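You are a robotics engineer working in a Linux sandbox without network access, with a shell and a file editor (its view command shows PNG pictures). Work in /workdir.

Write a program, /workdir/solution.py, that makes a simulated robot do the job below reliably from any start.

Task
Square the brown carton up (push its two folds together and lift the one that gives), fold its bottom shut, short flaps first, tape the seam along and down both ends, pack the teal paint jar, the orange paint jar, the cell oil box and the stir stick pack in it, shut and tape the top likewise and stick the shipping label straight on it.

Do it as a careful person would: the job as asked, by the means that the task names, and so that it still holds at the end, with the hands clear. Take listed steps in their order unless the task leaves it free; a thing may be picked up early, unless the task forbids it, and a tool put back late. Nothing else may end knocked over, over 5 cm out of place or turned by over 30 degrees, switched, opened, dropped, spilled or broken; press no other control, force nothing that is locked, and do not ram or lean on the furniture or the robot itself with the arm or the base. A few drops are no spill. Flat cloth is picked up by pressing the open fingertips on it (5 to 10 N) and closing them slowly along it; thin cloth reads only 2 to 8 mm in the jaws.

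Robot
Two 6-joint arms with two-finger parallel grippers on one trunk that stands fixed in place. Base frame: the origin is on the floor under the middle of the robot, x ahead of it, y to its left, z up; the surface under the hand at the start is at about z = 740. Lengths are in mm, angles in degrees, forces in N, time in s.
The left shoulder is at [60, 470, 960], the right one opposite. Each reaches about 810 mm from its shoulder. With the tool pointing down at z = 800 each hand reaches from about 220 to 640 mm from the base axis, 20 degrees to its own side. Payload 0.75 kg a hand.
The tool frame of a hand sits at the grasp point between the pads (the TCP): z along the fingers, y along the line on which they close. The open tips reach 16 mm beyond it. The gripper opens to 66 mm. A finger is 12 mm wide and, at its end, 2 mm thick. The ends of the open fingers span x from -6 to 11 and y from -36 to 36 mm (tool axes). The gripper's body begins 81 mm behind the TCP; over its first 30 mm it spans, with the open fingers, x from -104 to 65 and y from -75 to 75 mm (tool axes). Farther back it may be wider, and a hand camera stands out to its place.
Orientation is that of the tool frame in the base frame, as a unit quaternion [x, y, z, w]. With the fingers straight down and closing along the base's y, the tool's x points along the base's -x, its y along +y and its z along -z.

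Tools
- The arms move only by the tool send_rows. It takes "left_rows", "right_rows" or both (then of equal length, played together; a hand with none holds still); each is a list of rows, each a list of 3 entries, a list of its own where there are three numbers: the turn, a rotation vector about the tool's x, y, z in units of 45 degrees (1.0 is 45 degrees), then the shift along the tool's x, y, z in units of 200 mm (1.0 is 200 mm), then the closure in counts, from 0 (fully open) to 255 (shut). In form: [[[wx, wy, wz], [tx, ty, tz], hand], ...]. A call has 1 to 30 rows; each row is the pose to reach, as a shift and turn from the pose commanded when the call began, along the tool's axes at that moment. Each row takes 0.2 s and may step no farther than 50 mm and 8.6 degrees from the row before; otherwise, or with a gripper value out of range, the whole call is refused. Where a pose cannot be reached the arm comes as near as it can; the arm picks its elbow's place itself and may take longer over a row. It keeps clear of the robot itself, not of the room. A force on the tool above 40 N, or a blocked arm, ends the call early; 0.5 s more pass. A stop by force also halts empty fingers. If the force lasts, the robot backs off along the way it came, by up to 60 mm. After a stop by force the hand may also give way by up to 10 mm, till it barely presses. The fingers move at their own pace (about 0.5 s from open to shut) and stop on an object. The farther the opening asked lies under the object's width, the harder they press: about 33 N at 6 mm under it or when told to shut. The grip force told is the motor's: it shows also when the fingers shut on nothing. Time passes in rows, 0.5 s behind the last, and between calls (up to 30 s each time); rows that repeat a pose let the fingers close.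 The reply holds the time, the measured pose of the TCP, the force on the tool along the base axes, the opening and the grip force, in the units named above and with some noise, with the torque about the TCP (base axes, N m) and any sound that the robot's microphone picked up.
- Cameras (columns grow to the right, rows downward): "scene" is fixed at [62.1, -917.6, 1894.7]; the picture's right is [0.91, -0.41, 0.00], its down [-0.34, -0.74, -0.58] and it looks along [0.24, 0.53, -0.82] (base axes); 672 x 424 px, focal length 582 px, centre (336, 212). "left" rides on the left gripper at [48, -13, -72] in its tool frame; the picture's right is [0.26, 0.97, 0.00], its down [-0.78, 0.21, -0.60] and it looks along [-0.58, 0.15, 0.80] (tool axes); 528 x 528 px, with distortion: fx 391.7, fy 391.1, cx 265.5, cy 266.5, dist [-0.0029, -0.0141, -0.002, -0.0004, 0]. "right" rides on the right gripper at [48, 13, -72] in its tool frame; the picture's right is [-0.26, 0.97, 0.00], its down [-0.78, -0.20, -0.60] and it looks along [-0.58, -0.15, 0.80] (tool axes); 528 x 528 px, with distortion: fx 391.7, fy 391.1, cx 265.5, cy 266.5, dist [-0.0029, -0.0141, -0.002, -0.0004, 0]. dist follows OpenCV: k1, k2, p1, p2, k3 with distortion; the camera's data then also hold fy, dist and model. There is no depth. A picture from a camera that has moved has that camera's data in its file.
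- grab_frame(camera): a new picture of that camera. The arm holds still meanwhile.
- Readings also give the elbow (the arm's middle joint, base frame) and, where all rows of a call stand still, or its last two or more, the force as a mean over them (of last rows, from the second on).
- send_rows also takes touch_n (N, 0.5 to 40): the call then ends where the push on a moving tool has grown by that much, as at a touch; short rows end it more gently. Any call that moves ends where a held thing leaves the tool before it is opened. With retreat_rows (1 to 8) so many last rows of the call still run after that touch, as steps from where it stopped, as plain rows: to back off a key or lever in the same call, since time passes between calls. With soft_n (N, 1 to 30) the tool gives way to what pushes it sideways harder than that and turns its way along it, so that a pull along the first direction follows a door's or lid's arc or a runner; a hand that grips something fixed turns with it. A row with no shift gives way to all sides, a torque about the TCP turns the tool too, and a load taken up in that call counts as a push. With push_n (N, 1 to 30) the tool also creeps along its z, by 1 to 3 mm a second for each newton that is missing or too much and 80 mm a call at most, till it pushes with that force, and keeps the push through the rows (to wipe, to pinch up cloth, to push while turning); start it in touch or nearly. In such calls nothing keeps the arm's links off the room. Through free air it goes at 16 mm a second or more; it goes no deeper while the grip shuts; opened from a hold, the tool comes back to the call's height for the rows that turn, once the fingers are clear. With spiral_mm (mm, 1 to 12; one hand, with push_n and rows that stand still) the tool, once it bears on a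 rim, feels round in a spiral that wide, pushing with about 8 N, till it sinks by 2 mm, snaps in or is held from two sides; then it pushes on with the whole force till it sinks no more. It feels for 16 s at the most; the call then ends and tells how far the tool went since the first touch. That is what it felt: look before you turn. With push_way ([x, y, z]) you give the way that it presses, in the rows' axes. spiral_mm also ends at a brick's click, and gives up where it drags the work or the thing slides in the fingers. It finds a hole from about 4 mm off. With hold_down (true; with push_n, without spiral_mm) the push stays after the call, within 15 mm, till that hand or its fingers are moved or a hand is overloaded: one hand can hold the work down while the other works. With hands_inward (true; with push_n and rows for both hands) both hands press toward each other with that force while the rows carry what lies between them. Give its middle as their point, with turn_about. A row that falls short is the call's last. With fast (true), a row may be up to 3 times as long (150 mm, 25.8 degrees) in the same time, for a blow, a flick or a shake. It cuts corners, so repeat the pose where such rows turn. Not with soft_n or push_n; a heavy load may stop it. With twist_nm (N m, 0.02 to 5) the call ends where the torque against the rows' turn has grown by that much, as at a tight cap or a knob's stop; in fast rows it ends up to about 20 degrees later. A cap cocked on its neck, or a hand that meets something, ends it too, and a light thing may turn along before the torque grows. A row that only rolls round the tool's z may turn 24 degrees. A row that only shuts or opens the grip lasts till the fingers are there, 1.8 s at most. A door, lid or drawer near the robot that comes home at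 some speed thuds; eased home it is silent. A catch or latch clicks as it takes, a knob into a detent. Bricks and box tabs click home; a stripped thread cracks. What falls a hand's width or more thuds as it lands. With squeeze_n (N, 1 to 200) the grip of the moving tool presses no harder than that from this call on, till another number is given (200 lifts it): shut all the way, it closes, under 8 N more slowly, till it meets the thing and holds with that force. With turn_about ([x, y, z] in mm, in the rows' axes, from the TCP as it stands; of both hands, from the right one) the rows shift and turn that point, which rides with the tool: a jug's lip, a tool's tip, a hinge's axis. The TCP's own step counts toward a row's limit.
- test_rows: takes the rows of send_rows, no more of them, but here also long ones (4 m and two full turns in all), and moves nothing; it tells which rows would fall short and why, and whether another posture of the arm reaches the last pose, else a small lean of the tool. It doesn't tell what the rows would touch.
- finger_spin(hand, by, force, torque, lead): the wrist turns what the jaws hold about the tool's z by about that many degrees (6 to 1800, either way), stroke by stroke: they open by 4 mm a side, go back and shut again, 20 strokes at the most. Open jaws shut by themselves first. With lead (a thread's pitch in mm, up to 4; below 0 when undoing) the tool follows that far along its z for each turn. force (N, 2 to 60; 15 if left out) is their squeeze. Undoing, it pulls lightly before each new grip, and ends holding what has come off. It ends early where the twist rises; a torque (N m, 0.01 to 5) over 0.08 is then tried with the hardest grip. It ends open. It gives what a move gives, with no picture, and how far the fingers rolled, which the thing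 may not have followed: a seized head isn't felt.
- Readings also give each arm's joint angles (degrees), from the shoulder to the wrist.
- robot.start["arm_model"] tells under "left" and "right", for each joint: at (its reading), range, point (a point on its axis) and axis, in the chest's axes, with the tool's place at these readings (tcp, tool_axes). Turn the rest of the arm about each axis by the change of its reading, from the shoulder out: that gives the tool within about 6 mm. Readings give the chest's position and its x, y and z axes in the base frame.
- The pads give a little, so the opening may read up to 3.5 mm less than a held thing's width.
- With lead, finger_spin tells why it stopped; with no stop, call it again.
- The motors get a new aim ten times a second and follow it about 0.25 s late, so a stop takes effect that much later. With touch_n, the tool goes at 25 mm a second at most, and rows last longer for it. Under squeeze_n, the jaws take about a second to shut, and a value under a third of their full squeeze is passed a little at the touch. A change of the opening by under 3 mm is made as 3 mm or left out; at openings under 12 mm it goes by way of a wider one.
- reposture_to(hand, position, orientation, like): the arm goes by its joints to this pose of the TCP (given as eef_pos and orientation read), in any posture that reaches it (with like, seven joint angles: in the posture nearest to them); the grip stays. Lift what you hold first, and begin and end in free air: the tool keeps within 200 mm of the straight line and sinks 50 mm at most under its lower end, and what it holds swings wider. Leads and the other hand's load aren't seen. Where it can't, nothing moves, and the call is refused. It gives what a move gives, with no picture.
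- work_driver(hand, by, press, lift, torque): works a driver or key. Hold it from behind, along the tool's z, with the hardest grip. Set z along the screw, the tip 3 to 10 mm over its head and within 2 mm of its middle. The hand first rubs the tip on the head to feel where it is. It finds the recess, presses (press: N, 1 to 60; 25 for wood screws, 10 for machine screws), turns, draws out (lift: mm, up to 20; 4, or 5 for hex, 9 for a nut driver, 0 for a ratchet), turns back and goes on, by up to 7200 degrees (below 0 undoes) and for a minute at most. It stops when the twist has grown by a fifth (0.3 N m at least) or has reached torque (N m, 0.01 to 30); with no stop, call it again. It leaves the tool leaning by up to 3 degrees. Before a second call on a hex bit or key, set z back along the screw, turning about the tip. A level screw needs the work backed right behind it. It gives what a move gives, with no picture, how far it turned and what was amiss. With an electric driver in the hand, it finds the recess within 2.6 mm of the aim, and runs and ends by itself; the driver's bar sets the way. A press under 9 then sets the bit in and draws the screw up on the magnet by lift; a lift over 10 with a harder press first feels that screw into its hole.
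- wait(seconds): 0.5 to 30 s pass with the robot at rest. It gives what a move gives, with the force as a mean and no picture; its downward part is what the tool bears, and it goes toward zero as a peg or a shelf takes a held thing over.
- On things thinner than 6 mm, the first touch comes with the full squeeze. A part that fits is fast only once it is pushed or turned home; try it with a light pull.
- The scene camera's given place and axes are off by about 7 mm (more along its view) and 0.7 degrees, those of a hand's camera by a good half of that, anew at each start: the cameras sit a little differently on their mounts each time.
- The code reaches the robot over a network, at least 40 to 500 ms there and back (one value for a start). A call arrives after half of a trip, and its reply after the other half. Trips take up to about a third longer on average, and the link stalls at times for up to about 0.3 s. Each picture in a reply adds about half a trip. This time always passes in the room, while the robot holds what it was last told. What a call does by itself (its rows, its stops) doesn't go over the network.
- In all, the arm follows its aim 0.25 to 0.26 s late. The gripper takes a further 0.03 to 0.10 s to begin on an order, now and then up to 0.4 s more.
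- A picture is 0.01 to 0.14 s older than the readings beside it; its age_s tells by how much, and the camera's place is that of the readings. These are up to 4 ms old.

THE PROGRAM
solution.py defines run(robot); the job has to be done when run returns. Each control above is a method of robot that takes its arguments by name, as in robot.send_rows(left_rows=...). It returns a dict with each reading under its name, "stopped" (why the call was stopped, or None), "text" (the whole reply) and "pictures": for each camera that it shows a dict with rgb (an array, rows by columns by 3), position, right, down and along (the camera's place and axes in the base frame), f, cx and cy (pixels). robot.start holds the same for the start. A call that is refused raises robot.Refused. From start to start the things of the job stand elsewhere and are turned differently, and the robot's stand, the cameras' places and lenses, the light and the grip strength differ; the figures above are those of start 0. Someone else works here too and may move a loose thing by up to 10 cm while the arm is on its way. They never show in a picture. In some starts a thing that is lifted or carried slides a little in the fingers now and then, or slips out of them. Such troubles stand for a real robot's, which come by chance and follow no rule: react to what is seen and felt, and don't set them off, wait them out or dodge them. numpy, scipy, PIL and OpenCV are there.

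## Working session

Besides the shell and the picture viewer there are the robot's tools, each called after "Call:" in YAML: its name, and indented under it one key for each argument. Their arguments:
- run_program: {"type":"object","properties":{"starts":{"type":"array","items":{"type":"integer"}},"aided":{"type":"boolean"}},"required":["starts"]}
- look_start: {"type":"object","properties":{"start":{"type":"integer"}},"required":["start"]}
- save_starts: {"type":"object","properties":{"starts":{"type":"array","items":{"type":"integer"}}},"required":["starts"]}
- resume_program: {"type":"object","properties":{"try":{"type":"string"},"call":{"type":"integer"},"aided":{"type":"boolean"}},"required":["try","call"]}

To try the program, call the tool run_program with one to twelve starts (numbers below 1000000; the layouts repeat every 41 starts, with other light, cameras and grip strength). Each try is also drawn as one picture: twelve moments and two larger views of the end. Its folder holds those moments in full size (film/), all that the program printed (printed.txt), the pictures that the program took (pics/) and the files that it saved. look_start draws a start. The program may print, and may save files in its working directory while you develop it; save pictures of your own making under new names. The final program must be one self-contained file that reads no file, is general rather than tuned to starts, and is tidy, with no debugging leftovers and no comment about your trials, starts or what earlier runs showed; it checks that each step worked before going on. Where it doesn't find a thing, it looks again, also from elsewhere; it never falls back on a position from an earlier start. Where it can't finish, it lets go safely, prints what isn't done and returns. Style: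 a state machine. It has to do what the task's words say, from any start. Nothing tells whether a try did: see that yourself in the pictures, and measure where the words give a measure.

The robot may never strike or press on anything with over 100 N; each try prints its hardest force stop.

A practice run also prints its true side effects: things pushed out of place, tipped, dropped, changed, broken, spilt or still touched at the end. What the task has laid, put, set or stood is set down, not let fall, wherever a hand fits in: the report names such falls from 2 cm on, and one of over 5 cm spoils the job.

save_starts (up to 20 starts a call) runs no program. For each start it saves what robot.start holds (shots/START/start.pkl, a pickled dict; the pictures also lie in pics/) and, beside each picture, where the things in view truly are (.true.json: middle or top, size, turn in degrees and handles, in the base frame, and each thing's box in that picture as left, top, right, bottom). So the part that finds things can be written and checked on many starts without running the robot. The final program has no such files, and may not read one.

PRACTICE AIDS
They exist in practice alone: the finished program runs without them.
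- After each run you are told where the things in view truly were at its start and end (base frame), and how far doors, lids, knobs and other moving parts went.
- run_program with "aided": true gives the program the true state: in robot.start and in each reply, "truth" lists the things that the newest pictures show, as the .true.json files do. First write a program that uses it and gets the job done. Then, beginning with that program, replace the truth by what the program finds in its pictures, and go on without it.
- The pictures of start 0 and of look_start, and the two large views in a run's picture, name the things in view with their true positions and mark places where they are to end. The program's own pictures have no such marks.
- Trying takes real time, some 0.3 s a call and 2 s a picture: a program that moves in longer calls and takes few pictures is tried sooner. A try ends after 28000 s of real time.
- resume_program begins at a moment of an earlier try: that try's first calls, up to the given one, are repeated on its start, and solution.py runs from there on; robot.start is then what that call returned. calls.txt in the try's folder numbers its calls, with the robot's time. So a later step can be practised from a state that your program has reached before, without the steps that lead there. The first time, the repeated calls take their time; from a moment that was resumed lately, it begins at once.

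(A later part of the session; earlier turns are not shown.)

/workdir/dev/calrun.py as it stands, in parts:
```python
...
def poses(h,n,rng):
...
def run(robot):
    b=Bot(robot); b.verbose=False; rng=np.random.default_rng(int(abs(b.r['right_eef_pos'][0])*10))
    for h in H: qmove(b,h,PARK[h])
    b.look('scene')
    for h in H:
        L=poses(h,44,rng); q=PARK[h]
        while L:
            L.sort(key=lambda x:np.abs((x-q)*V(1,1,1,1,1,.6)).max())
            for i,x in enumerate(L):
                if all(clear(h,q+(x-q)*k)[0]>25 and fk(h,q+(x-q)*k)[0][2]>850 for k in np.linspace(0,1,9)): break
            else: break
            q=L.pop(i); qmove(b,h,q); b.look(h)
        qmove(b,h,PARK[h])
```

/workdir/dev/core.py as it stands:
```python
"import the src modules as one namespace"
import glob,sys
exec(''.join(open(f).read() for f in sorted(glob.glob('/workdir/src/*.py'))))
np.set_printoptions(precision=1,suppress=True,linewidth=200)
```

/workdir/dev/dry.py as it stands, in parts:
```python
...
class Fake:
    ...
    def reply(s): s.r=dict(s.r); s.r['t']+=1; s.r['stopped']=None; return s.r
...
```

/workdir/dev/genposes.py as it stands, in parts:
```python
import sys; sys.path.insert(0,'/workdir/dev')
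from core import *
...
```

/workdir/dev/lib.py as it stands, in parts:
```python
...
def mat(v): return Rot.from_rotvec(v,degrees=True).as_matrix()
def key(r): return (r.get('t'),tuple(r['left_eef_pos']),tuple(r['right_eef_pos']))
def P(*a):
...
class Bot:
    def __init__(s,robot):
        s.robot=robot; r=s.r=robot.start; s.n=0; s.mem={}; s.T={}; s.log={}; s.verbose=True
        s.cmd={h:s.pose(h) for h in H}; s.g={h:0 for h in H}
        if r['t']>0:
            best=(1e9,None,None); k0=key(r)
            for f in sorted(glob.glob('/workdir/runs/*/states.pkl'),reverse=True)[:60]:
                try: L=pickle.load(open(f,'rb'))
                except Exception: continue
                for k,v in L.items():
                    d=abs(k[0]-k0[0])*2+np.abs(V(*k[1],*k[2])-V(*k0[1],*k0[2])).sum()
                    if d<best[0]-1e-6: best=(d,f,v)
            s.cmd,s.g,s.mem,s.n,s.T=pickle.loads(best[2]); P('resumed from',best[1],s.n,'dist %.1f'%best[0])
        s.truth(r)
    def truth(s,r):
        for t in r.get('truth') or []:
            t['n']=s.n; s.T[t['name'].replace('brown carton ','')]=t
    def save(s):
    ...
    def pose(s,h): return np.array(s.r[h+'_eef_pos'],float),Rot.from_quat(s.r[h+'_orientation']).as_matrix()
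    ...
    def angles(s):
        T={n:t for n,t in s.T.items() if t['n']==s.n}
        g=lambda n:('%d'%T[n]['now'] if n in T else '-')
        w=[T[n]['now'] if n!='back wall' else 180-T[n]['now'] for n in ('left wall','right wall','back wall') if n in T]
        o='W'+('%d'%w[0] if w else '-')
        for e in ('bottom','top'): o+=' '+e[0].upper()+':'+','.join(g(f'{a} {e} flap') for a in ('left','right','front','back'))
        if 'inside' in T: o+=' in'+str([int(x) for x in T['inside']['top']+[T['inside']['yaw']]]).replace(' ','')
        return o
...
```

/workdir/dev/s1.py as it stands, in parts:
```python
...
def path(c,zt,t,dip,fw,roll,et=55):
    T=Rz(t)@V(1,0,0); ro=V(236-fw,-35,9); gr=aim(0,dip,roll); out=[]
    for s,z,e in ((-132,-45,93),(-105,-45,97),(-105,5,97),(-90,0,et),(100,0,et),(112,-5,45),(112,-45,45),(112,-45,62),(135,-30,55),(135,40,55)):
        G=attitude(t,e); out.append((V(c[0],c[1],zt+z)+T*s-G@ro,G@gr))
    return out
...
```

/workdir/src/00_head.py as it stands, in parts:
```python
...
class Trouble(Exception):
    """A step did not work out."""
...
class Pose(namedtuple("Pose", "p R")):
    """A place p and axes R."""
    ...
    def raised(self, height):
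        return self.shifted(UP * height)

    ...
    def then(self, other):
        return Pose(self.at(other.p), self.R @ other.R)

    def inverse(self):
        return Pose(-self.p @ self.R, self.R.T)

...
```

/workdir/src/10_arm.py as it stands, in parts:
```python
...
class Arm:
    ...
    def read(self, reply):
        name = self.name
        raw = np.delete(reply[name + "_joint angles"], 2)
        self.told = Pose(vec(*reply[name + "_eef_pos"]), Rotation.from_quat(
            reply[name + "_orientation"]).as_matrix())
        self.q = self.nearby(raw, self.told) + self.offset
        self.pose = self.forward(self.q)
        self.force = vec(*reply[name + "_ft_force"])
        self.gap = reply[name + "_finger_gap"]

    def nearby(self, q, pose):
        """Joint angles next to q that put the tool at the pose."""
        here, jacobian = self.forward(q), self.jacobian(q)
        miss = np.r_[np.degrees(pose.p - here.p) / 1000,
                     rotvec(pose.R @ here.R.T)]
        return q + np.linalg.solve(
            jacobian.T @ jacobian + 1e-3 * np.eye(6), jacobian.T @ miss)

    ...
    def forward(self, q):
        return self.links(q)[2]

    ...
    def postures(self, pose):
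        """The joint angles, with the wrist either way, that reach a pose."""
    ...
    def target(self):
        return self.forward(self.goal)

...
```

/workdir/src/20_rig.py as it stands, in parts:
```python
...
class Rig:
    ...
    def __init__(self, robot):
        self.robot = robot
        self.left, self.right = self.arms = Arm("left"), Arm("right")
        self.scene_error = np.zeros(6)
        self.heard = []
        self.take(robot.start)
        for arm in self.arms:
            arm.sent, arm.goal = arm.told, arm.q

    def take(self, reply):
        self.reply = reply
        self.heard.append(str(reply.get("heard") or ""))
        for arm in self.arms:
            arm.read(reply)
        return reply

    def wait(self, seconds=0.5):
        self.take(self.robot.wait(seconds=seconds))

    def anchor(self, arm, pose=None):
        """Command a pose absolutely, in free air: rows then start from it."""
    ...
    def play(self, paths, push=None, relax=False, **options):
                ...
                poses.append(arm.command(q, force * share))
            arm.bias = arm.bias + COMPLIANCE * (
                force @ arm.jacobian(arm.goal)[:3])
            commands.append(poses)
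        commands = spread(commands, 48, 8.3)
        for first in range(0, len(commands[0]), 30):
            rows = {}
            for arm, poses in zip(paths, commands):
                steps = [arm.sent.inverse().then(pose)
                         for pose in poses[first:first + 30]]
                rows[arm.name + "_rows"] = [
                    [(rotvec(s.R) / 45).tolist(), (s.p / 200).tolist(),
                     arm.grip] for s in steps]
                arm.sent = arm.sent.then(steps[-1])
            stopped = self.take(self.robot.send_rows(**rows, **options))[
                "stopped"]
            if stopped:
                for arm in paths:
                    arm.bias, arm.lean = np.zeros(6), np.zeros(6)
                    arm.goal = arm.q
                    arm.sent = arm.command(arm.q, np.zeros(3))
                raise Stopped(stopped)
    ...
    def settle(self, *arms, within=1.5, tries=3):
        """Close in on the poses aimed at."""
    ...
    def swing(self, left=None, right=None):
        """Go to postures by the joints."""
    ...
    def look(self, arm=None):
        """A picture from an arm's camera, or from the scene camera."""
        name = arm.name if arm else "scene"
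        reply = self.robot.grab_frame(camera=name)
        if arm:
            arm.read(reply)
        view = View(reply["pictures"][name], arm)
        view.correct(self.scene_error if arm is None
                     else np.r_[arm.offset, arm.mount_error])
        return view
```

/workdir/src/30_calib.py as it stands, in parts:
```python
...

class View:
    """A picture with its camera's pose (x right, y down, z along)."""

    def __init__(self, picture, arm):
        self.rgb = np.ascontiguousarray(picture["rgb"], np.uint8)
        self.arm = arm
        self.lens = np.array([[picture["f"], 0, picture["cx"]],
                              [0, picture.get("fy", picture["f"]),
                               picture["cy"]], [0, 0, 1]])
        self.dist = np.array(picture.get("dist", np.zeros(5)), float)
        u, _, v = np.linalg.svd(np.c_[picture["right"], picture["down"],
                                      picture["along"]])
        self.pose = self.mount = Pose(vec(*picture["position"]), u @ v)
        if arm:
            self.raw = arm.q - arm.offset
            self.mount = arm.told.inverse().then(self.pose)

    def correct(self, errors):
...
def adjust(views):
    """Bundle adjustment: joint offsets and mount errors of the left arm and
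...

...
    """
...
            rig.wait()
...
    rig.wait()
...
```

```bash
cd /workdir; cat >> src/30_calib.py <<'E'
PARK = vec(0, -25, 105, 0, 75, 0)
SURVEY = {
    "left": [(40, 20, 75, -10, 75, -15), (30, 30, 70, 15, 70, -45),
             (60, 10, 80, -20, 75, -35), (65, 20, 65, 0, 95, -10),
             (75, 30, 75, -30, 75, -25), (55, 0, 95, 10, 85, 25),
             (55, -5, 110, -20, 60, 5), (40, 50, 50, 55, 70, 15),
             (60, 45, 45, -5, 85, 70), (60, 40, 35, -5, 90, -10),
             (55, 30, 40, -10, 90, -80), (70, 30, 90, -85, 30, -145),
             (80, 5, 105, -70, 45, -135), (50, 10, 105, 85, 25, 35),
             (55, 25, 80, -25, 20, 150)],
    "right": [(20, -5, 130, 25, 25, 50), (35, -15, 115, 15, 65, -5),
              (45, 10, 100, -10, 60, -50), (5, 15, 85, 0, 80, -105),
              (-25, -10, 105, 0, 85, -110), (5, -40, 140, 15, 60, -85),
              (-5, -40, 160, 5, 25, -95), (50, -10, 140, 90, 15, 25),
              (15, -30, 145, 15, 20, 115), (55, 15, 100, -20, 60, 145),
              (40, 5, 95, -5, 70, 130), (60, 15, 75, 5, 70, 95),
              (35, 20, 80, -5, 40, 130), (35, 20, 70, -5, 85, 45),
              (80, -35, 150, -65, 60, -40)]}


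def calibrate(rig):
    """Find the joints' offsets from pictures in many postures.

    Returns the pictures, with their true poses.
    """
    for arm in rig.arms:
        rig.anchor(arm)
    rig.swing(PARK, PARK)
    views = [rig.look()]
    for arm in rig.arms:
        for posture in SURVEY[arm.name]:
            rig.swing(**{arm.name: vec(*posture)})
            rig.wait()
            views.append(rig.look(arm))
        rig.swing(**{arm.name: PARK})
    errors, spread_, agreeing = adjust(views)
    if agreeing < .5 or spread_[[0, 3, 4, 12, 15, 16]].max() > .25:
        raise Trouble("the calibration is not sure enough")
    rig.scene_error = errors[24:]
    for arm, own in zip(rig.arms, errors[:24].reshape(2, 12)):
        arm.goal = arm.goal + own[:6] - arm.offset
        arm.offset, arm.mount_error = own[:6], own[6:]
    rig.wait()
    return views


E
cat > dev/hook.py <<'E'
"dev only: logging, truth, resume"
import sys,glob,json,pickle,os; sys.path.insert(0,'/workdir/dev')
from core import *
import core
class D: n=0; T={}; verbose=True; log={}; job=None; moved=()
def P(*a):
    with open('log.txt','a') as f: print(*a,file=f)
def I(v): return '['+' '.join('%d'%round(x) for x in v)+']'
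def key(r): return (r.get('t'),tuple(r['left_eef_pos']),tuple(r['right_eef_pos']))
def truth(r):
    for t in r.get('truth') or []:
        t['n']=D.n; D.T[t['name'].replace('brown carton ','')]=t
def angles():
    T={n:t for n,t in D.T.items() if t['n']==D.n}
    g=lambda n:('%d'%T[n]['now'] if n in T else '-')
    w=[T[n]['now'] if n!='back wall' else 180-T[n]['now'] for n in ('left wall','right wall','back wall') if n in T]
    o='W'+('%d'%w[0] if w else '-')
    for e in ('bottom','top'):
        s=','.join(g(f'{a} {e} flap') for a in ('left','right','front','back'))
        if s.strip('0,-'): o+=' '+e[0].upper()+':'+s
    if 'inside' in T: o+=' in'+I(T['inside']['top']+[T['inside']['yaw']])
    return o
class Proxy:
    def __init__(s,robot): s._r=robot; s.start=robot.start; s.Refused=robot.Refused
    def __getattr__(s,name):
        f=getattr(s._r,name)
        def call(**kw):
            r=f(**kw)
            if name=='test_rows': return r
            D.n+=1; truth(r)
            if name=='grab_frame':
                c=kw['camera']; pic=r['pictures'][c]; cv2.imwrite(f'L{D.n:03d}_{c}.png',pic['rgb'][:,:,::-1]); D.last=f'L{D.n:03d}_{c}'
            if r.get('heard'): P('    heard',D.n,r['heard'])
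            if r.get('stopped'): P('    STOPPED',D.n,r['stopped'][:100])
            return r
        return call
Rig.__getstate__=lambda s:{k:v for k,v in s.__dict__.items() if k not in('robot','reply')}
def save(rig):
    D.log[key(rig.reply)]=pickle.dumps((D.job,D.n,D.T,{k:v for k,v in rig.reply.items() if k!='pictures'}))
    with open('states.bin','ab') as f: pickle.dump((D.n,key(rig.reply),D.log[key(rig.reply)]),f)
def load(f):
    out=[]
    with open(f,'rb') as fh:
        while True:
            try: out.append(pickle.load(fh))
            except Exception: return out
def wrapm(name,after):
    f=getattr(Rig,name)
    def g(s,*a,**k):
        try: r=f(s,*a,**k); return r
        finally: after(s,a,locals().get('r'))
    setattr(Rig,name,g)
def after_play(s,a,r):
    save(s)
    if D.verbose: P(f'#{D.n}',' '.join(f"{m.name[0]} {I(m.tips)} e{I(m.tips-m.target.at((0,0,16)))} F{I(m.force)} g{m.gap:.0f}" for m in a[0]),angles())
def after_look(s,a,v):
    if v is None: return
    d=dict(v.__dict__); d.pop('rgb'); d['arm']=v.arm and v.arm.name; d['truth']=[t for t in D.T.values() if t['n']==D.n]; d['arms']=[(m.q,m.gap) for m in s.arms]; d['state']=getattr(D.job,'state',None)
    pickle.dump(d,open(D.last+'.pkl','wb'))
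wrapm('play',after_play); wrapm('wait',lambda s,a,r:save(s)); wrapm('look',after_look)
class Holder: pass
def begin(robot,make=None):
    "the job object: new, or restored from the moment that is resumed"
    px=Proxy(robot); r=robot.start
    if r['t']>0:
        best=(1e9,None,None); k0=key(r)
        for f in sorted(glob.glob('/workdir/runs/*/states.bin'),reverse=True)[:80]:
            for n,k,v in load(f):
                d=abs(k[0]-k0[0])*2+np.abs(vec(*k[1],*k[2])-vec(*k0[1],*k0[2])).sum()
                if d<best[0]-1e-6 or (f==best[1] and abs(d-best[0])<1e-6): best=(d,f,v)
            if best[0]<1e-6: break
        D.job,D.n,D.T,_=pickle.loads(best[2]); D.job.rig.robot=px; D.job.rig.take(r); P('resumed from',best[1],D.n,'dist %.1f'%best[0])
    elif make: D.job=make(px)
    else: D.job=Holder(); D.job.rig=Rig(px)
    truth(r); return D.job
def view(f):
    "a saved look"
    f=f[:-4] if f[-4]=='.' else f; v=View.__new__(View); v.__dict__.update(pickle.load(open(f+'.pkl','rb'))); v.rgb=np.ascontiguousarray(cv2.imread(f+'.png')[:,:,::-1]); v.file=f
    v.arm=v.arm and Arm(v.arm); return v
E
cat > solution.py <<'E'
import sys; sys.path.insert(0,'/workdir/dev')
from exp import run
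E
cat > dev/exp.py <<'E'
from hook import *
def run(robot):
    j=begin(robot); rig=j.rig; L,R=rig.arms; D.verbose=False
    calibrate(rig); P('calibrated at',D.n)
    np.set_printoptions(precision=2)
    for a in rig.arms: P(a.offset,a.mount_error)
    P(rig.scene_error)
    rng=np.random.default_rng(1)
    for a in rig.arms:
        o=[]
        for i in range(10):
            p=Pose(vec(rng.uniform(300,430),rng.uniform(-220,-100),rng.uniform(900,980)),aim(-60*(-a.side)+rng.uniform(-25,25),rng.uniform(35,60) if a is L else rng.uniform(50,90),rng.uniform(-60,60)))
            if i==0: rig.swing(**{a.name:a.postures(p)[0]})
            else: rig.go(a,p)
            e=[norm(a.tips-a.target.at((0,0,16)))]
            for k in range(3): rig.settle(a,within=0,tries=1); e.append(norm(a.tips-a.target.at((0,0,16))))
            rig.go(a,p.raised(-15),relax=False); e.append(norm(a.tips-a.target.at((0,0,16))))
            rig.go(a,p,relax=False); e.append(norm(a.tips-a.target.at((0,0,16)))); o.append(e)
        P(a.name,'mean',np.mean(o,0),'max',np.max(o,0))
        rig.swing(**{a.name:PARK})
E
cat > dev/last.sh <<'E'
#!/bin/bash
ls -d /workdir/runs/* | tail -1
E
cat > dev/logs.sh <<'E'
#!/bin/bash
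n=$(ls /workdir/runs | tail -1 | cut -d_ -f1)
for d in /workdir/runs/${n}_*; do echo "== $(basename $d)"; cat $d/log.txt; grep -A12 Traceback $d/printed.txt | tail -8; done
E
chmod +x dev/*.sh; python3 -c "
import sys; sys.path.insert(0,'dev'); import exp"
```

```text
(no output)
```

Call:
run_program:
  starts: [7,0]
  aided: true

```text
start 7: the program crashed; ended at 11 s after 7 calls; force stops 0; side effects: none; picture: runs/055_start7/film.png
truly, at the start (base frame, mm): brown carton middle [393.0, -88.0, 742.0], turned -87.0 degrees; teal paint jar middle [440.0, 258.0, 769.0], turned -91.0 degrees; brown carton inside top [349.0, -90.0, 818.0], turned -87.0 degrees; orange paint jar middle [438.0, 158.0, 769.0], turned -91.0 degrees; cell oil box middle [341.0, 275.0, 766.0], turned -91.0 degrees; stir stick pack middle [339.0, 172.0, 761.0], turned -91.0 degrees; shipping label middle [576.0, 122.0, 815.0], turned -91.0 degrees; order board middle [384.0, 209.0, 744.0], turned -91.0 degrees; brown carton left bottom flap middle [307.0, -62.0, 748.0], turned to 0.0 degrees (shut 90.0, open 0.0); brown carton front bottom flap middle [305.0, -92.0, 742.0], turned to 0.0 degrees (shut 90.0, open 0.0); brown carton left wall middle [392.0, -58.0, 748.0], turned to 2.0 degrees (shut 90.0, open 0.0); brown carton back bottom flap middle [312.0, -242.0, 751.0], turned to 0.0 degrees (shut 90.0, open 0.0); brown carton back wall middle [401.0, -238.0, 751.0], turned to 178.0 degrees (shut 90.0, open 0.0); brown carton left top flap middle [477.0, -53.0, 748.0], turned to 0.0 degrees (shut 90.0, open 0.0); brown carton front top flap middle [482.0, -83.0, 742.0], turned to 0.0 degrees (shut 90.0, open 0.0); brown carton right bottom flap middle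 [318.0, -272.0, 744.0], turned to -0.0 degrees (shut 90.0, open 0.0)
truly, at the end (base frame, mm): brown carton middle [393.0, -88.0, 742.0], turned -87.0 degrees; teal paint jar middle [440.0, 258.0, 769.0], turned -91.0 degrees; brown carton inside top [349.0, -90.0, 818.0], turned -87.0 degrees; orange paint jar middle [438.0, 158.0, 769.0], turned -91.0 degrees; cell oil box middle [341.0, 275.0, 766.0], turned -91.0 degrees; stir stick pack middle [339.0, 172.0, 761.0], turned -91.0 degrees; shipping label middle [576.0, 122.0, 815.0], turned -91.0 degrees; order board middle [384.0, 209.0, 744.0], turned -91.0 degrees; label feeder middle [602.0, 121.0, 777.0], turned -91.0 degrees; rumpled yellow t-shirt middle [607.0, 283.0, 776.0], its own corners (two of the hem, then the upper outer ends) [[607.0, 363.0, 742.0], [618.0, 290.0, 742.0], [515.0, 236.0, 741.0], [690.0, 338.0, 741.0]], the middle of its top edge [594.0, 201.0, 745.0], 19% lying open; brown carton left top flap middle [477.0, -53.0, 748.0], turned to 0.0 degrees (shut 90.0, open 0.0); brown carton left wall middle [392.0, -58.0, 748.0], turned to 2.0 degrees (shut 90.0, open 0.0); brown carton front top flap middle [482.0, -83.0, 742.0], turned to 0.0 degrees (shut 90.0, open 0.0); brown carton left bottom flap middle [307.0, -62.0, 748.0], turned to 0.0 degrees (shut 90.0, open 0.0); red tape gun middle [453.0, -581.0, 777.0], turned -12.0 degrees; brown carton front bottom flap middle [305.0, -92.0, 742.0], turned to 0.0 degrees (shut 90.0, open 0.0)
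truly, parts that move: brown carton left bottom flap turns from 90 (shut) to 0 (open) degrees: 0 at the start, 0 to 0 on the way, 0 at the end; brown carton front bottom flap turns from 90 (shut) to 0 (open) degrees: 0 at the start, 0 to 0 on the way, 0 at the end; brown carton left wall turns from 90 (shut) to 0 (open) degrees: 2 at the start, 2 to 2 on the way, 2 at the end; brown carton back bottom flap turns from 90 (shut) to 0 (open) degrees: 0 at the start, 0 to 0 on the way, 0 at the end; brown carton back wall turns from 90 (shut) to 0 (open) degrees: 178 at the start, 178 to 178 on the way, 178 at the end; brown carton left top flap turns from 90 (shut) to 0 (open) degrees: 0 at the start, 0 to 0 on the way, 0 at the end; brown carton front top flap turns from 90 (shut) to 0 (open) degrees: 0 at the start, 0 to 0 on the way, 0 at the end; brown carton right bottom flap turns from 90 (shut) to 0 (open) degrees: -0 at the start, -0 to -0 on the way, -0 at the end
Traceback (most recent call last):
  File "/workdir/dev/exp.py", line 4, in run
    calibrate(rig); P('calibrated at',D.n)
    ~~~~~~~~~^^^^^
  File "<string>", line 650, in calibrate
  File "/workdir/dev/hook.py", line 50, in g
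    try: r=f(s,*a,**k); return r
           ~^^^^^^^^^^
  File "<string>", line 442, in look
  File "<string>", line 157, in read
KeyError: 'left_joint angles'

start 0: the program crashed; ended at 11 s after 7 calls; force stops 0; side effects: none; picture: runs/055_start0/film.png
truly, at the start (base frame, mm): teal paint jar middle [441.0, 78.0, 769.0], turned -94.0 degrees; brown carton inside top [313.0, -268.0, 818.0], turned -83.0 degrees; orange paint jar middle [434.0, -21.0, 769.0], turned -94.0 degrees; cell oil box middle [343.0, 101.0, 766.0], turned -94.0 degrees; stir stick pack middle [335.0, -2.0, 761.0], turned -94.0 degrees; shipping label middle [558.0, -1.0, 815.0], turned -111.0 degrees; order board middle [382.0, 33.0, 744.0], turned -94.0 degrees; brown carton back wall middle [376.0, -412.0, 751.0], turned to 178.0 degrees (shut 90.0, open 0.0); brown carton left wall middle [354.0, -233.0, 748.0], turned to 2.0 degrees (shut 90.0, open 0.0); brown carton back top flap middle [464.0, -401.0, 751.0], turned to 0.0 degrees (shut 90.0, open 0.0); brown carton back bottom flap middle [288.0, -423.0, 751.0], turned to 0.0 degrees (shut 90.0, open 0.0); brown carton front top flap middle [446.0, -252.0, 742.0], turned to 0.0 degrees (shut 90.0, open 0.0); brown carton front bottom flap middle [269.0, -274.0, 742.0], turned to 0.0 degrees (shut 90.0, open 0.0); brown carton left top flap middle [438.0, -223.0, 748.0], turned to 0.0 degrees (shut 90.0, open 0.0); brown carton left bottom flap middle [269.0, -243.0, 748.0], turned to 0.0 degrees (shut 90.0, open 0.0); label feeder middle [583.0, -10.0, 777.0], turned -111.0 degrees
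truly, at the end (base frame, mm): teal paint jar middle [441.0, 78.0, 769.0], turned -94.0 degrees; brown carton inside top [313.0, -268.0, 818.0], turned -83.0 degrees; orange paint jar middle [434.0, -21.0, 769.0], turned -94.0 degrees; cell oil box middle [343.0, 101.0, 766.0], turned -94.0 degrees; stir stick pack middle [335.0, -2.0, 761.0], turned -94.0 degrees; shipping label middle [558.0, -1.0, 815.0], turned -111.0 degrees; rumpled yellow t-shirt middle [607.0, 183.0, 776.0], its own corners (two of the hem, then the upper outer ends) [[607.0, 263.0, 742.0], [618.0, 190.0, 742.0], [515.0, 136.0, 741.0], [690.0, 238.0, 741.0]], the middle of its top edge [594.0, 101.0, 745.0], 19% lying open; order board middle [382.0, 33.0, 744.0], turned -94.0 degrees; label feeder middle [583.0, -10.0, 777.0], turned -111.0 degrees; brown carton back wall middle [376.0, -412.0, 751.0], turned to 178.0 degrees (shut 90.0, open 0.0); brown carton back bottom flap middle [288.0, -423.0, 751.0], turned to 0.0 degrees (shut 90.0, open 0.0); brown carton back top flap middle [464.0, -401.0, 751.0], turned to 0.0 degrees (shut 90.0, open 0.0); red tape gun middle [464.0, -672.0, 777.0], turned -6.0 degrees; brown carton front bottom flap middle [269.0, -274.0, 742.0], turned to 0.0 degrees (shut 90.0, open 0.0); tape gun board middle [464.0, -681.0, 744.0], turned -98.0 degrees; brown carton left wall middle [354.0, -233.0, 748.0], turned to 2.0 degrees (shut 90.0, open 0.0)
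truly, parts that move: brown carton back wall turns from 90 (shut) to 0 (open) degrees: 178 at the start, 178 to 178 on the way, 178 at the end; brown carton left wall turns from 90 (shut) to 0 (open) degrees: 2 at the start, 2 to 2 on the way, 2 at the end; brown carton back top flap turns from 90 (shut) to 0 (open) degrees: 0 at the start, 0 to 0 on the way, 0 at the end; brown carton back bottom flap turns from 90 (shut) to 0 (open) degrees: 0 at the start, 0 to 0 on the way, 0 at the end; brown carton front top flap turns from 90 (shut) to 0 (open) degrees: 0 at the start, 0 to 0 on the way, 0 at the end; brown carton front bottom flap turns from 90 (shut) to 0 (open) degrees: 0 at the start, 0 to 0 on the way, 0 at the end; brown carton left top flap turns from 90 (shut) to 0 (open) degrees: 0 at the start, 0 to 0 on the way, 0 at the end; brown carton left bottom flap turns from 90 (shut) to 0 (open) degrees: 0 at the start, 0 to 0 on the way, 0 at the end
Traceback (most recent call last):
  File "/workdir/dev/exp.py", line 4, in run
    calibrate(rig); P('calibrated at',D.n)
    ~~~~~~~~~^^^^^
  File "<string>", line 650, in calibrate
  File "/workdir/dev/hook.py", line 50, in g
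    try: r=f(s,*a,**k); return r
           ~^^^^^^^^^^
  File "<string>", line 442, in look
  File "<string>", line 157, in read
KeyError: 'left_joint angles'
```

```bash
cd /workdir; dev/logs.sh
```

```text
== 055_start0
  File "/workdir/dev/exp.py", line 4, in run
    calibrate(rig); P('calibrated at',D.n)
    ~~~~~~~~~^^^^^
  File "<string>", line 650, in calibrate
  File "/workdir/dev/hook.py", line 50, in g
    try: r=f(s,*a,**k); return r
           ~^^^^^^^^^^
  File "<string>", line 442, in look
== 055_start7
  File "/workdir/dev/exp.py", line 4, in run
    calibrate(rig); P('calibrated at',D.n)
    ~~~~~~~~~^^^^^
  File "<string>", line 650, in calibrate
  File "/workdir/dev/hook.py", line 50, in g
    try: r=f(s,*a,**k); return r
           ~^^^^^^^^^^
  File "<string>", line 442, in look
cat: /workdir/runs/055_start0/log.txt: No such file or directory
cat: /workdir/runs/055_start7/log.txt: No such file or directory
```

```bash
cd /workdir; python3 - <<'E'
s=open('src/30_calib.py').read()
s=s.replace("""        u, _, v = np.linalg.svd(np.c_[picture["right"], picture["down"],
                                      picture["along"]])
        self.pose = self.mount = Pose(vec(*picture["position"]), u @ v)
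        if arm:
            self.raw = arm.q - arm.offset
            self.mount = arm.told.inverse().then(self.pose)
""","""        self.pose = self.mount = camera_pose(picture)
        if arm:
            self.mount = arm.mount
            self.raw = arm.nearby(arm.q - arm.offset,
                                  self.pose.then(arm.mount.inverse()))
""").replace("""class View:""",'''def camera_pose(picture):
    u, _, v = np.linalg.svd(np.c_[picture["right"], picture["down"],
                                  picture["along"]])
    return Pose(vec(*picture["position"]), u @ v)


class View:''').replace("""            rig.wait()
            views.append""","""            views.append""")
open('src/30_calib.py','w').write(s)
s=open('src/20_rig.py').read()
s=s.replace("""            arm.sent, arm.goal = arm.told, arm.q
""","""            arm.sent, arm.goal = arm.told, arm.q
            arm.mount = arm.told.inverse().then(
                camera_pose(self.robot.grab_frame(camera=arm.name)
                            ["pictures"][arm.name]))
""".replace("""camera_pose(self.robot.grab_frame(camera=arm.name)
                            ["pictures"][arm.name]))""","""camera_pose(robot.start["pictures"][arm.name]))""")).replace("""        reply = self.robot.grab_frame(camera=name)
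        if arm:
            arm.read(reply)
        view = View(reply["pictures"][name], arm)
""","""        view = View(self.robot.grab_frame(camera=name)["pictures"][name], arm)
""")
open('src/20_rig.py','w').write(s)
s=open('dev/core.py').read()
s=s.replace("exec(''.join(open(f).read() for f in sorted(glob.glob('/workdir/src/*.py'))))","for _f in sorted(glob.glob('/workdir/src/*.py')): exec(compile(open(_f).read(),_f,'exec'))")
open('dev/core.py','w').write(s)
E
cat > solution.py <<'E'
import sys,traceback; sys.path.insert(0,'/workdir/dev')
import exp
def run(robot):
    try: exp.run(robot)
    except Exception as e: exp.P('FAILED',exp.D.n,repr(e)[:300],[(f.filename.split('/')[-1],f.lineno) for f in traceback.extract_tb(e.__traceback__) if 'hook' not in f.filename][1:])
E
cat > dev/dry.py <<'E'
#!/usr/bin/env python3
# usage: dry.py RUN CALL | dry.py START  -- kinematic dry run of solution.py (lines starting with ! and failures are shown; -v all)
import sys,os,json,pickle,runpy; sys.path.insert(0,'/workdir/dev')
from hook import *
import hook,core
args=[a for a in sys.argv[1:] if a!='-v']
class Fake:
    class Refused(Exception): pass
    def __init__(s,r): s.start=r; s.r=dict(r); s.A={h:Arm(h) for h in('left','right')}
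    def reply(s): s.r=dict(s.r); s.r['t']+=1; s.r['stopped']=None; s.r['heard']=None; return s.r
    def put(s,h):
        a=getattr(D.job.rig,h); q=a.goal-a.offset; p=a.forward(q); s.r=dict(s.r)
        s.r[h+'_eef_pos']=p.p.tolist(); s.r[h+'_orientation']=Rotation.from_matrix(p.R).as_quat().tolist(); s.r[h+'_joint angles']=np.insert(q,2,0).tolist(); s.r[h+'_ft_force']=[0,0,0]
        s.r[h+'_finger_gap']=max(66*(1-a.grip/255),getattr(D,'fakegap',0))
    def send_rows(s,**kw):
        for h in s.A:
            if kw.get(h+'_rows'): s.put(h)
        return s.reply()
    def reposture_to(s,**kw): return s.reply()
    def wait(s,**kw): return s.reply()
    def grab_frame(s,camera):
        pic=dict(PICS[camera])
        if camera!='scene':
            a=getattr(D.job.rig,camera); c=a.told.then(a.mount); pic.update(position=c.p,right=c.R[:,0],down=c.R[:,1],along=c.R[:,2])
        return dict(pictures={camera:pic},truth=list(D.T.values() and [dict(t) for t in D.T.values()]))
st=args[0].split('start')[-1]; st=int(st)%41
r=pickle.load(open(f'/workdir/shots/{st}/start.pkl','rb')); PICS=r['pictures']
if len(args)>1: r=pickle.loads([v for n,k,v in load(f'/workdir/runs/{args[0]}/states.bin') if n==int(args[1])][-1])[3]
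else:
    r['truth']=[t for c in ('scene','left','right') for t in json.load(open(f'/workdir/shots/{st}/pics/000_{c}.true.json'))['things']]
    core.adjust=lambda v:(np.zeros(30),np.zeros(30),1)
os.makedirs('/tmp/dry',exist_ok=True); os.chdir('/tmp/dry'); os.system('rm -f /tmp/dry/*'); D.dry=True
runpy.run_path('/workdir/solution.py')['run'](Fake(r))
print(''.join(l for l in open('log.txt') if '-v' in sys.argv or l.startswith(('!','FAILED'))),end=''); print('dry end',D.n)
E
python3 dev/dry.py 7 -v
```

```text
calibrated at 69
[0. 0. 0. 0. 0. 0.] [0. 0. 0. 0. 0. 0.]
[0. 0. 0. 0. 0. 0.] [0. 0. 0. 0. 0. 0.]
[0. 0. 0. 0. 0. 0.]
FAILED 72 Trouble('the left arm cannot follow its path') [('exp.py', 14), ('20_rig.py', 101), ('20_rig.py', 96), ('20_rig.py', 91)]
dry end 72
```

```bash
cd /workdir; python3 - <<'E'
s=open('dev/exp.py').read()
s=s.replace("rng.uniform(-220,-100)","rng.uniform(-170,-70)").replace("rng.uniform(-25,25)","rng.uniform(-15,15)").replace("rng.uniform(35,60)","rng.uniform(45,60)").replace("else: rig.go(a,p)","""else:
                try: rig.go(a,p)
                except Trouble: continue""").replace("-60*(-a.side)","60*a.side")
open('dev/exp.py','w').write(s)
E
python3 dev/dry.py 7 -v
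```

```text
calibrated at 69
[0. 0. 0. 0. 0. 0.] [0. 0. 0. 0. 0. 0.]
[0. 0. 0. 0. 0. 0.] [0. 0. 0. 0. 0. 0.]
[0. 0. 0. 0. 0. 0.]
FAILED 108 ValueError('Non-positive determinant (left-handed or null coordinate frame) in rotation matrix 0: [[141608.4  309551.88  17977.31]\n [309438.7  676424.05  39283.52]\n [ 17986.07  39317.03   2283.35]].') [('exp.py', 20), ('20_rig.py', 101), ('20_rig.py', 97), ('20_rig.py', 69), ('00_head.py', 70), ('_rotation.pyx', 1143)]
dry end 108
```

Call:
run_program:
  starts: [7]
  aided: true

```text
start 7: the program ran to its end; ended at 203 s after 107 calls; force stops 0; side effects: none; picture: runs/056_start7/film.png
truly, at the start (base frame, mm): brown carton middle [393.0, -88.0, 742.0], turned -87.0 degrees; teal paint jar middle [440.0, 258.0, 769.0], turned -91.0 degrees; brown carton inside top [349.0, -90.0, 818.0], turned -87.0 degrees; orange paint jar middle [438.0, 158.0, 769.0], turned -91.0 degrees; cell oil box middle [341.0, 275.0, 766.0], turned -91.0 degrees; stir stick pack middle [339.0, 172.0, 761.0], turned -91.0 degrees; shipping label middle [576.0, 122.0, 815.0], turned -91.0 degrees; order board middle [384.0, 209.0, 744.0], turned -91.0 degrees; brown carton left bottom flap middle [307.0, -62.0, 748.0], turned to 0.0 degrees (shut 90.0, open 0.0); brown carton front bottom flap middle [305.0, -92.0, 742.0], turned to 0.0 degrees (shut 90.0, open 0.0); brown carton left wall middle [392.0, -58.0, 748.0], turned to 2.0 degrees (shut 90.0, open 0.0); brown carton back bottom flap middle [312.0, -242.0, 751.0], turned to 0.0 degrees (shut 90.0, open 0.0); brown carton back wall middle [401.0, -238.0, 751.0], turned to 178.0 degrees (shut 90.0, open 0.0); brown carton left top flap middle [477.0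, -53.0, 748.0], turned to 0.0 degrees (shut 90.0, open 0.0); brown carton front top flap middle [482.0, -83.0, 742.0], turned to 0.0 degrees (shut 90.0, open 0.0); brown carton right bottom flap middle [318.0, -272.0, 744.0], turned to -0.0 degrees (shut 90.0, open 0.0)
truly, at the end (base frame, mm): teal paint jar middle [440.0, 258.0, 769.0], turned -91.0 degrees; brown carton inside top [349.0, -90.0, 818.0], turned -87.0 degrees; orange paint jar middle [438.0, 158.0, 769.0], turned -91.0 degrees; cell oil box middle [341.0, 275.0, 766.0], turned -91.0 degrees; stir stick pack middle [339.0, 172.0, 761.0], turned -91.0 degrees; shipping label middle [576.0, 122.0, 815.0], turned -91.0 degrees; brown carton back bottom flap middle [312.0, -242.0, 751.0], turned to 0.0 degrees (shut 90.0, open 0.0); brown carton right bottom flap middle [318.0, -272.0, 744.0], turned to -0.0 degrees (shut 90.0, open 0.0); brown carton front bottom flap middle [305.0, -92.0, 742.0], turned to 0.0 degrees (shut 90.0, open 0.0); brown carton back wall middle [401.0, -238.0, 751.0], turned to 178.0 degrees (shut 90.0, open 0.0); brown carton left bottom flap middle [307.0, -62.0, 748.0], turned to 0.0 degrees (shut 90.0, open 0.0); brown carton right wall middle [403.0, -268.0, 744.0], turned to 2.0 degrees (shut 90.0, open 0.0); brown carton left wall middle [392.0, -58.0, 748.0], turned to 2.0 degrees (shut 90.0, open 0.0); brown carton back top flap middle [490.0, -233.0, 751.0], turned to 0.0 degrees (shut 90.0, open 0.0); brown carton right top flap middle [487.0, -263.0, 744.0], turned to -0.0 degrees (shut 90.0, open 0.0); brown carton front top flap middle [482.0, -83.0, 742.0], turned to 0.0 degrees (shut 90.0, open 0.0)
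truly, parts that move: brown carton left bottom flap turns from 90 (shut) to 0 (open) degrees: 0 at the start, 0 to 0 on the way, 0 at the end; brown carton front bottom flap turns from 90 (shut) to 0 (open) degrees: 0 at the start, 0 to 0 on the way, 0 at the end; brown carton left wall turns from 90 (shut) to 0 (open) degrees: 2 at the start, 2 to 2 on the way, 2 at the end; brown carton back bottom flap turns from 90 (shut) to 0 (open) degrees: 0 at the start, 0 to 0 on the way, 0 at the end; brown carton back wall turns from 90 (shut) to 0 (open) degrees: 178 at the start, 178 to 178 on the way, 178 at the end; brown carton left top flap turns from 90 (shut) to 0 (open) degrees: 0 at the start, 0 to 0 on the way, 0 at the end; brown carton front top flap turns from 90 (shut) to 0 (open) degrees: 0 at the start, 0 to 0 on the way, 0 at the end; brown carton right bottom flap turns from 90 (shut) to 0 (open) degrees: -0 at the start, -0 to -0 on the way, -0 at the end
```

```bash
cd /workdir; dev/logs.sh
```

```text
== 056_start7
calibrated at 69
[-1.79 -0.05  0.14  3.3   1.53  2.13] [-0.2  -2.97 -6.72 -0.19 -0.06 -0.16]
[ 0.67  0.23 -0.23  0.07 -1.98 -1.09] [-0.91 -0.87 -2.13  0.37 -0.22 -0.19]
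[13.68  1.34  7.66  0.47 -0.22 -0.16]
FAILED 106 Refused('row 1 steps farther than a row can; nothing moved') [('exp.py', 18), ('20_rig.py', 122), ('20_rig.py', 72), ('robot_link.py', 68), ('robot_link.py', 54)]
```

```bash
cd /workdir; python3 - <<'E'
s=open('src/20_rig.py').read()
s=s.replace("""                steps = [arm.sent.inverse().then(pose)
                         for pose in poses[first:first + 30]]
""","""                poses = poses[first:first + 30]
                steps = [arm.sent.inverse().then(pose) for pose in poses]
""").replace("arm.sent = arm.sent.then(steps[-1])","arm.sent = poses[-1]")
open('src/20_rig.py','w').write(s)
E
python3 dev/dry.py 7 -v
```

```text
calibrated at 69
[0. 0. 0. 0. 0. 0.] [0. 0. 0. 0. 0. 0.]
[0. 0. 0. 0. 0. 0.] [0. 0. 0. 0. 0. 0.]
[0. 0. 0. 0. 0. 0.]
left mean [0. 0. 0. 0. 0. 0.] max [0. 0. 0. 0. 0. 0.]
right mean [0. 0. 0. 0. 0. 0.] max [0. 0. 0. 0. 0. 0.]
dry end 149
```

Call:
run_program:
  starts: [7]
  aided: true

```text
start 7: the program ran to its end; ended at 320 s after 185 calls; force stops 0; side effects: none; picture: runs/057_start7/film.png
truly, at the start (base frame, mm): brown carton middle [393.0, -88.0, 742.0], turned -87.0 degrees; teal paint jar middle [440.0, 258.0, 769.0], turned -91.0 degrees; brown carton inside top [349.0, -90.0, 818.0], turned -87.0 degrees; orange paint jar middle [438.0, 158.0, 769.0], turned -91.0 degrees; cell oil box middle [341.0, 275.0, 766.0], turned -91.0 degrees; stir stick pack middle [339.0, 172.0, 761.0], turned -91.0 degrees; shipping label middle [576.0, 122.0, 815.0], turned -91.0 degrees; order board middle [384.0, 209.0, 744.0], turned -91.0 degrees; brown carton left bottom flap middle [307.0, -62.0, 748.0], turned to 0.0 degrees (shut 90.0, open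 0.0); brown carton front bottom flap middle [305.0, -92.0, 742.0], turned to 0.0 degrees (shut 90.0, open 0.0); brown carton left wall middle [392.0, -58.0, 748.0], turned to 2.0 degrees (shut 90.0, open 0.0); brown carton back bottom flap middle [312.0, -242.0, 751.0], turned to 0.0 degrees (shut 90.0, open 0.0); brown carton back wall middle [401.0, -238.0, 751.0], turned to 178.0 degrees (shut 90.0, open 0.0); brown carton left top flap middle [477.0, -53.0, 748.0], turned to 0.0 degrees (shut 90.0, open 0.0); brown carton front top flap middle [482.0, -83.0, 742.0], turned to 0.0 degrees (shut 90.0, open 0.0); brown carton right bottom flap middle [318.0, -272.0, 744.0], turned to -0.0 degrees (shut 90.0, open 0.0)
truly, at the end (base frame, mm): teal paint jar middle [440.0, 258.0, 769.0], turned -91.0 degrees; brown carton inside top [349.0, -90.0, 818.0], turned -87.0 degrees; orange paint jar middle [438.0, 158.0, 769.0], turned -91.0 degrees; cell oil box middle [341.0, 275.0, 766.0], turned -91.0 degrees; stir stick pack middle [339.0, 172.0, 761.0], turned -91.0 degrees; shipping label middle [576.0, 122.0, 815.0], turned -91.0 degrees; red tape gun middle [453.0, -581.0, 777.0], turned -12.0 degrees; tape gun board middle [452.0, -590.0, 744.0], turned -104.0 degrees; brown carton right bottom flap middle [318.0, -272.0, 744.0], turned to -0.0 degrees (shut 90.0, open 0.0); brown carton right wall middle [403.0, -268.0, 744.0], turned to 2.0 degrees (shut 90.0, open 0.0); brown carton back bottom flap middle [312.0, -242.0, 751.0], turned to 0.0 degrees (shut 90.0, open 0.0); brown carton back wall middle [401.0, -238.0, 751.0], turned to 178.0 degrees (shut 90.0, open 0.0)
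truly, parts that move: brown carton left bottom flap turns from 90 (shut) to 0 (open) degrees: 0 at the start, 0 to 0 on the way, 0 at the end; brown carton front bottom flap turns from 90 (shut) to 0 (open) degrees: 0 at the start, 0 to 0 on the way, 0 at the end; brown carton left wall turns from 90 (shut) to 0 (open) degrees: 2 at the start, 2 to 2 on the way, 2 at the end; brown carton back bottom flap turns from 90 (shut) to 0 (open) degrees: 0 at the start, 0 to 0 on the way, 0 at the end; brown carton back wall turns from 90 (shut) to 0 (open) degrees: 178 at the start, 178 to 178 on the way, 178 at the end; brown carton left top flap turns from 90 (shut) to 0 (open) degrees: 0 at the start, 0 to 0 on the way, 0 at the end; brown carton front top flap turns from 90 (shut) to 0 (open) degrees: 0 at the start, 0 to 0 on the way, 0 at the end; brown carton right bottom flap turns from 90 (shut) to 0 (open) degrees: -0 at the start, -0 to -0 on the way, -0 at the end
```

```bash
cd /workdir; dev/logs.sh
```

```text
== 057_start7
calibrated at 69
[-1.77 -0.08  0.19  3.25  1.49  2.16] [-0.37 -2.74 -6.48 -0.14 -0.07 -0.17]
[ 0.68  0.22 -0.23  0.04 -1.99 -1.06] [-1.33 -0.84 -1.86  0.4  -0.19 -0.15]
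[13.83  0.86  6.9   0.45 -0.23 -0.11]
left mean [2.33 1.24 1.81 1.97 2.27 2.78] max [3.5  1.89 4.06 4.76 4.28 4.45]
right mean [1.9  1.26 1.8  1.43 1.82 1.69] max [3.18 3.58 3.12 2.75 3.98 2.3 ]
```

```bash
cd /workdir
ls runs/018_start7 runs/042_start7 | head -30; for r in 017 018 030 031; do echo "== $r"; cat runs/${r}_start7/solution.py 2>/dev/null | tail -n +3; done
```

```text
runs/018_start7:
L023_scene.json
L023_scene.png
L036_scene.json
L036_scene.png
L037_left.json
L037_left.png
L038_right.json
L038_right.png
calls.txt
film
film.png
log.txt
looks.jsonl
moves.jsonl
pics
printed.txt
solution.py
states.pkl

runs/042_start7:
L142_scene.json
L142_scene.png
L157_scene.json
L157_scene.png
L175_scene.json
L175_scene.png
L178_scene.json
L178_scene.png
calls.txt
== 017
def run(robot):
    b=Bot(robot)
    c,u,w,y=cframe(b)
    RL=aim(y+5,60,-90); RR=rot(w,8)@aim(y+90,88)
    pl=c-112*u; pr=c+270*u
    TL=lambda z: pl+UP*z-RL@V(2,0,16)
    TR=lambda z: pr+UP*z-RR@V(2,0,16)
    b.go(left=(TL(120),RL,255),right=(TR(120),RR,255))
    b.go(left=(TL(25),RL),right=(TR(25),RR))
    b.go(left=(TL(-9),RL),right=(TR(-3),RR),mm=8)
    b.by('right',(0,0,9))
    b.by('right',-32*u)
    p0={h:b.pose(h)[0] for h in H}
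    for f in (4,8,12,16,19,22,25):
        b.go(left=loaded(b,'left',p0['left']-UP*8,RL,f*u),right=loaded(b,'right',p0['right']+UP*(5+f*.6),RR,-f*u),mm=6)
        if f==8: b.look('scene','left','right')
    b.look('scene','left','right')
== 018
def run(robot):
    b=Bot(robot)
    c,u,w,y=cframe(b)
    RL=aim(y+5,60,-90); RR=rot(w,8)@aim(y+90,88)
    pl=b.pose('left')[0]
    P(c,u,w)
    def TR(th):
        t=np.radians(th)
        return c+u*(105+150*np.cos(t)+5)+UP*(3.5+150*np.sin(t)-15)-RR@V(2,0,16)
    for th,f in ((15,15),(22,10),(30,7),(45,5),(60,4),(75,3),(90,3)):
        b.go(left=loaded(b,'left',pl-UP*8,RL,f*u),right=loaded(b,'right',TR(th),RR,-f*u),mm=12)
    b.look('scene')
    for th in (90,100,110,120):
        b.go(right=loaded(b,'right',TR(th),RR,-3*u),mm=12)
        b.go(right=(TR(90)+u*60,RR))
        b.wait(2); P('after',th,b.angles())
    b.look('scene','left','right')
== 030
def run(robot):
    b=Bot(robot)
    c,u,w,y=cframe(b)
    m=V(*b.T['back wall']['centre'])
    b.move('right',b.cmd['right'][0]+V(0,-100,120),g=0)
    A=lambda d: aim(y+90,d,-90); B=lambda d: aim(0,d,-90); X=V(1,0,0)
    e=m-w*127; k=V(380,-140,740)
    S=[(e-w*20+UP*150,A(35)),(e-w*20+UP*35,A(35)),(e+w*30+UP*8,A(32)),(e+w*30+UP*130,A(32)),
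       (k+UP*285-X*40,B(45)),(k+UP*295+X*10,B(70)),(k+UP*255+X*60,B(98)),(k+UP*222+X*60,B(96))]
    enter(b,'right',S)
    b.go(right=S[1:3],mm=12); b.go(right=(S[2][0]+UP*25,None,255),mm=8,hold=1); b.look('scene')
    b.go(right=S[3],mm=15); parts(b)
    b.go(right=S[4:7],mm=15,deg=4); b.wait(2); b.look('scene'); parts(b)
    b.go(right=S[7],mm=12); b.look('scene','right'); parts(b)
== 031
def run(robot):
    b=Bot(robot); X=V(1,0,0); Y=V(0,1,0)
    D=V(428,-37,880)
    RL=aim(-75,30)
    def T(th,r=115):
        t=np.radians(th); return tip(D+r*(-np.sin(t)*X+np.cos(t)*Y)+4*(np.cos(t)*X+np.sin(t)*Y),RL),RL
    p,R=T(50)
    enter(b,'left',[(p+Y*30+UP*30,R),T(50),T(90),T(150)])
    b.go(left=T(50),mm=15); b.look('scene')
    for th in (90,110,125,140,155):
        b.go(left=[T(a) for a in np.arange(50,th+1,5)],mm=15); 
        b.go(left=[T(a) for a in np.arange(th,49,-10)],mm=25); b.wait(2); P('rest',th,b.angles())
    b.wait(30); P('rest',b.angles())
    b.look('scene')
```

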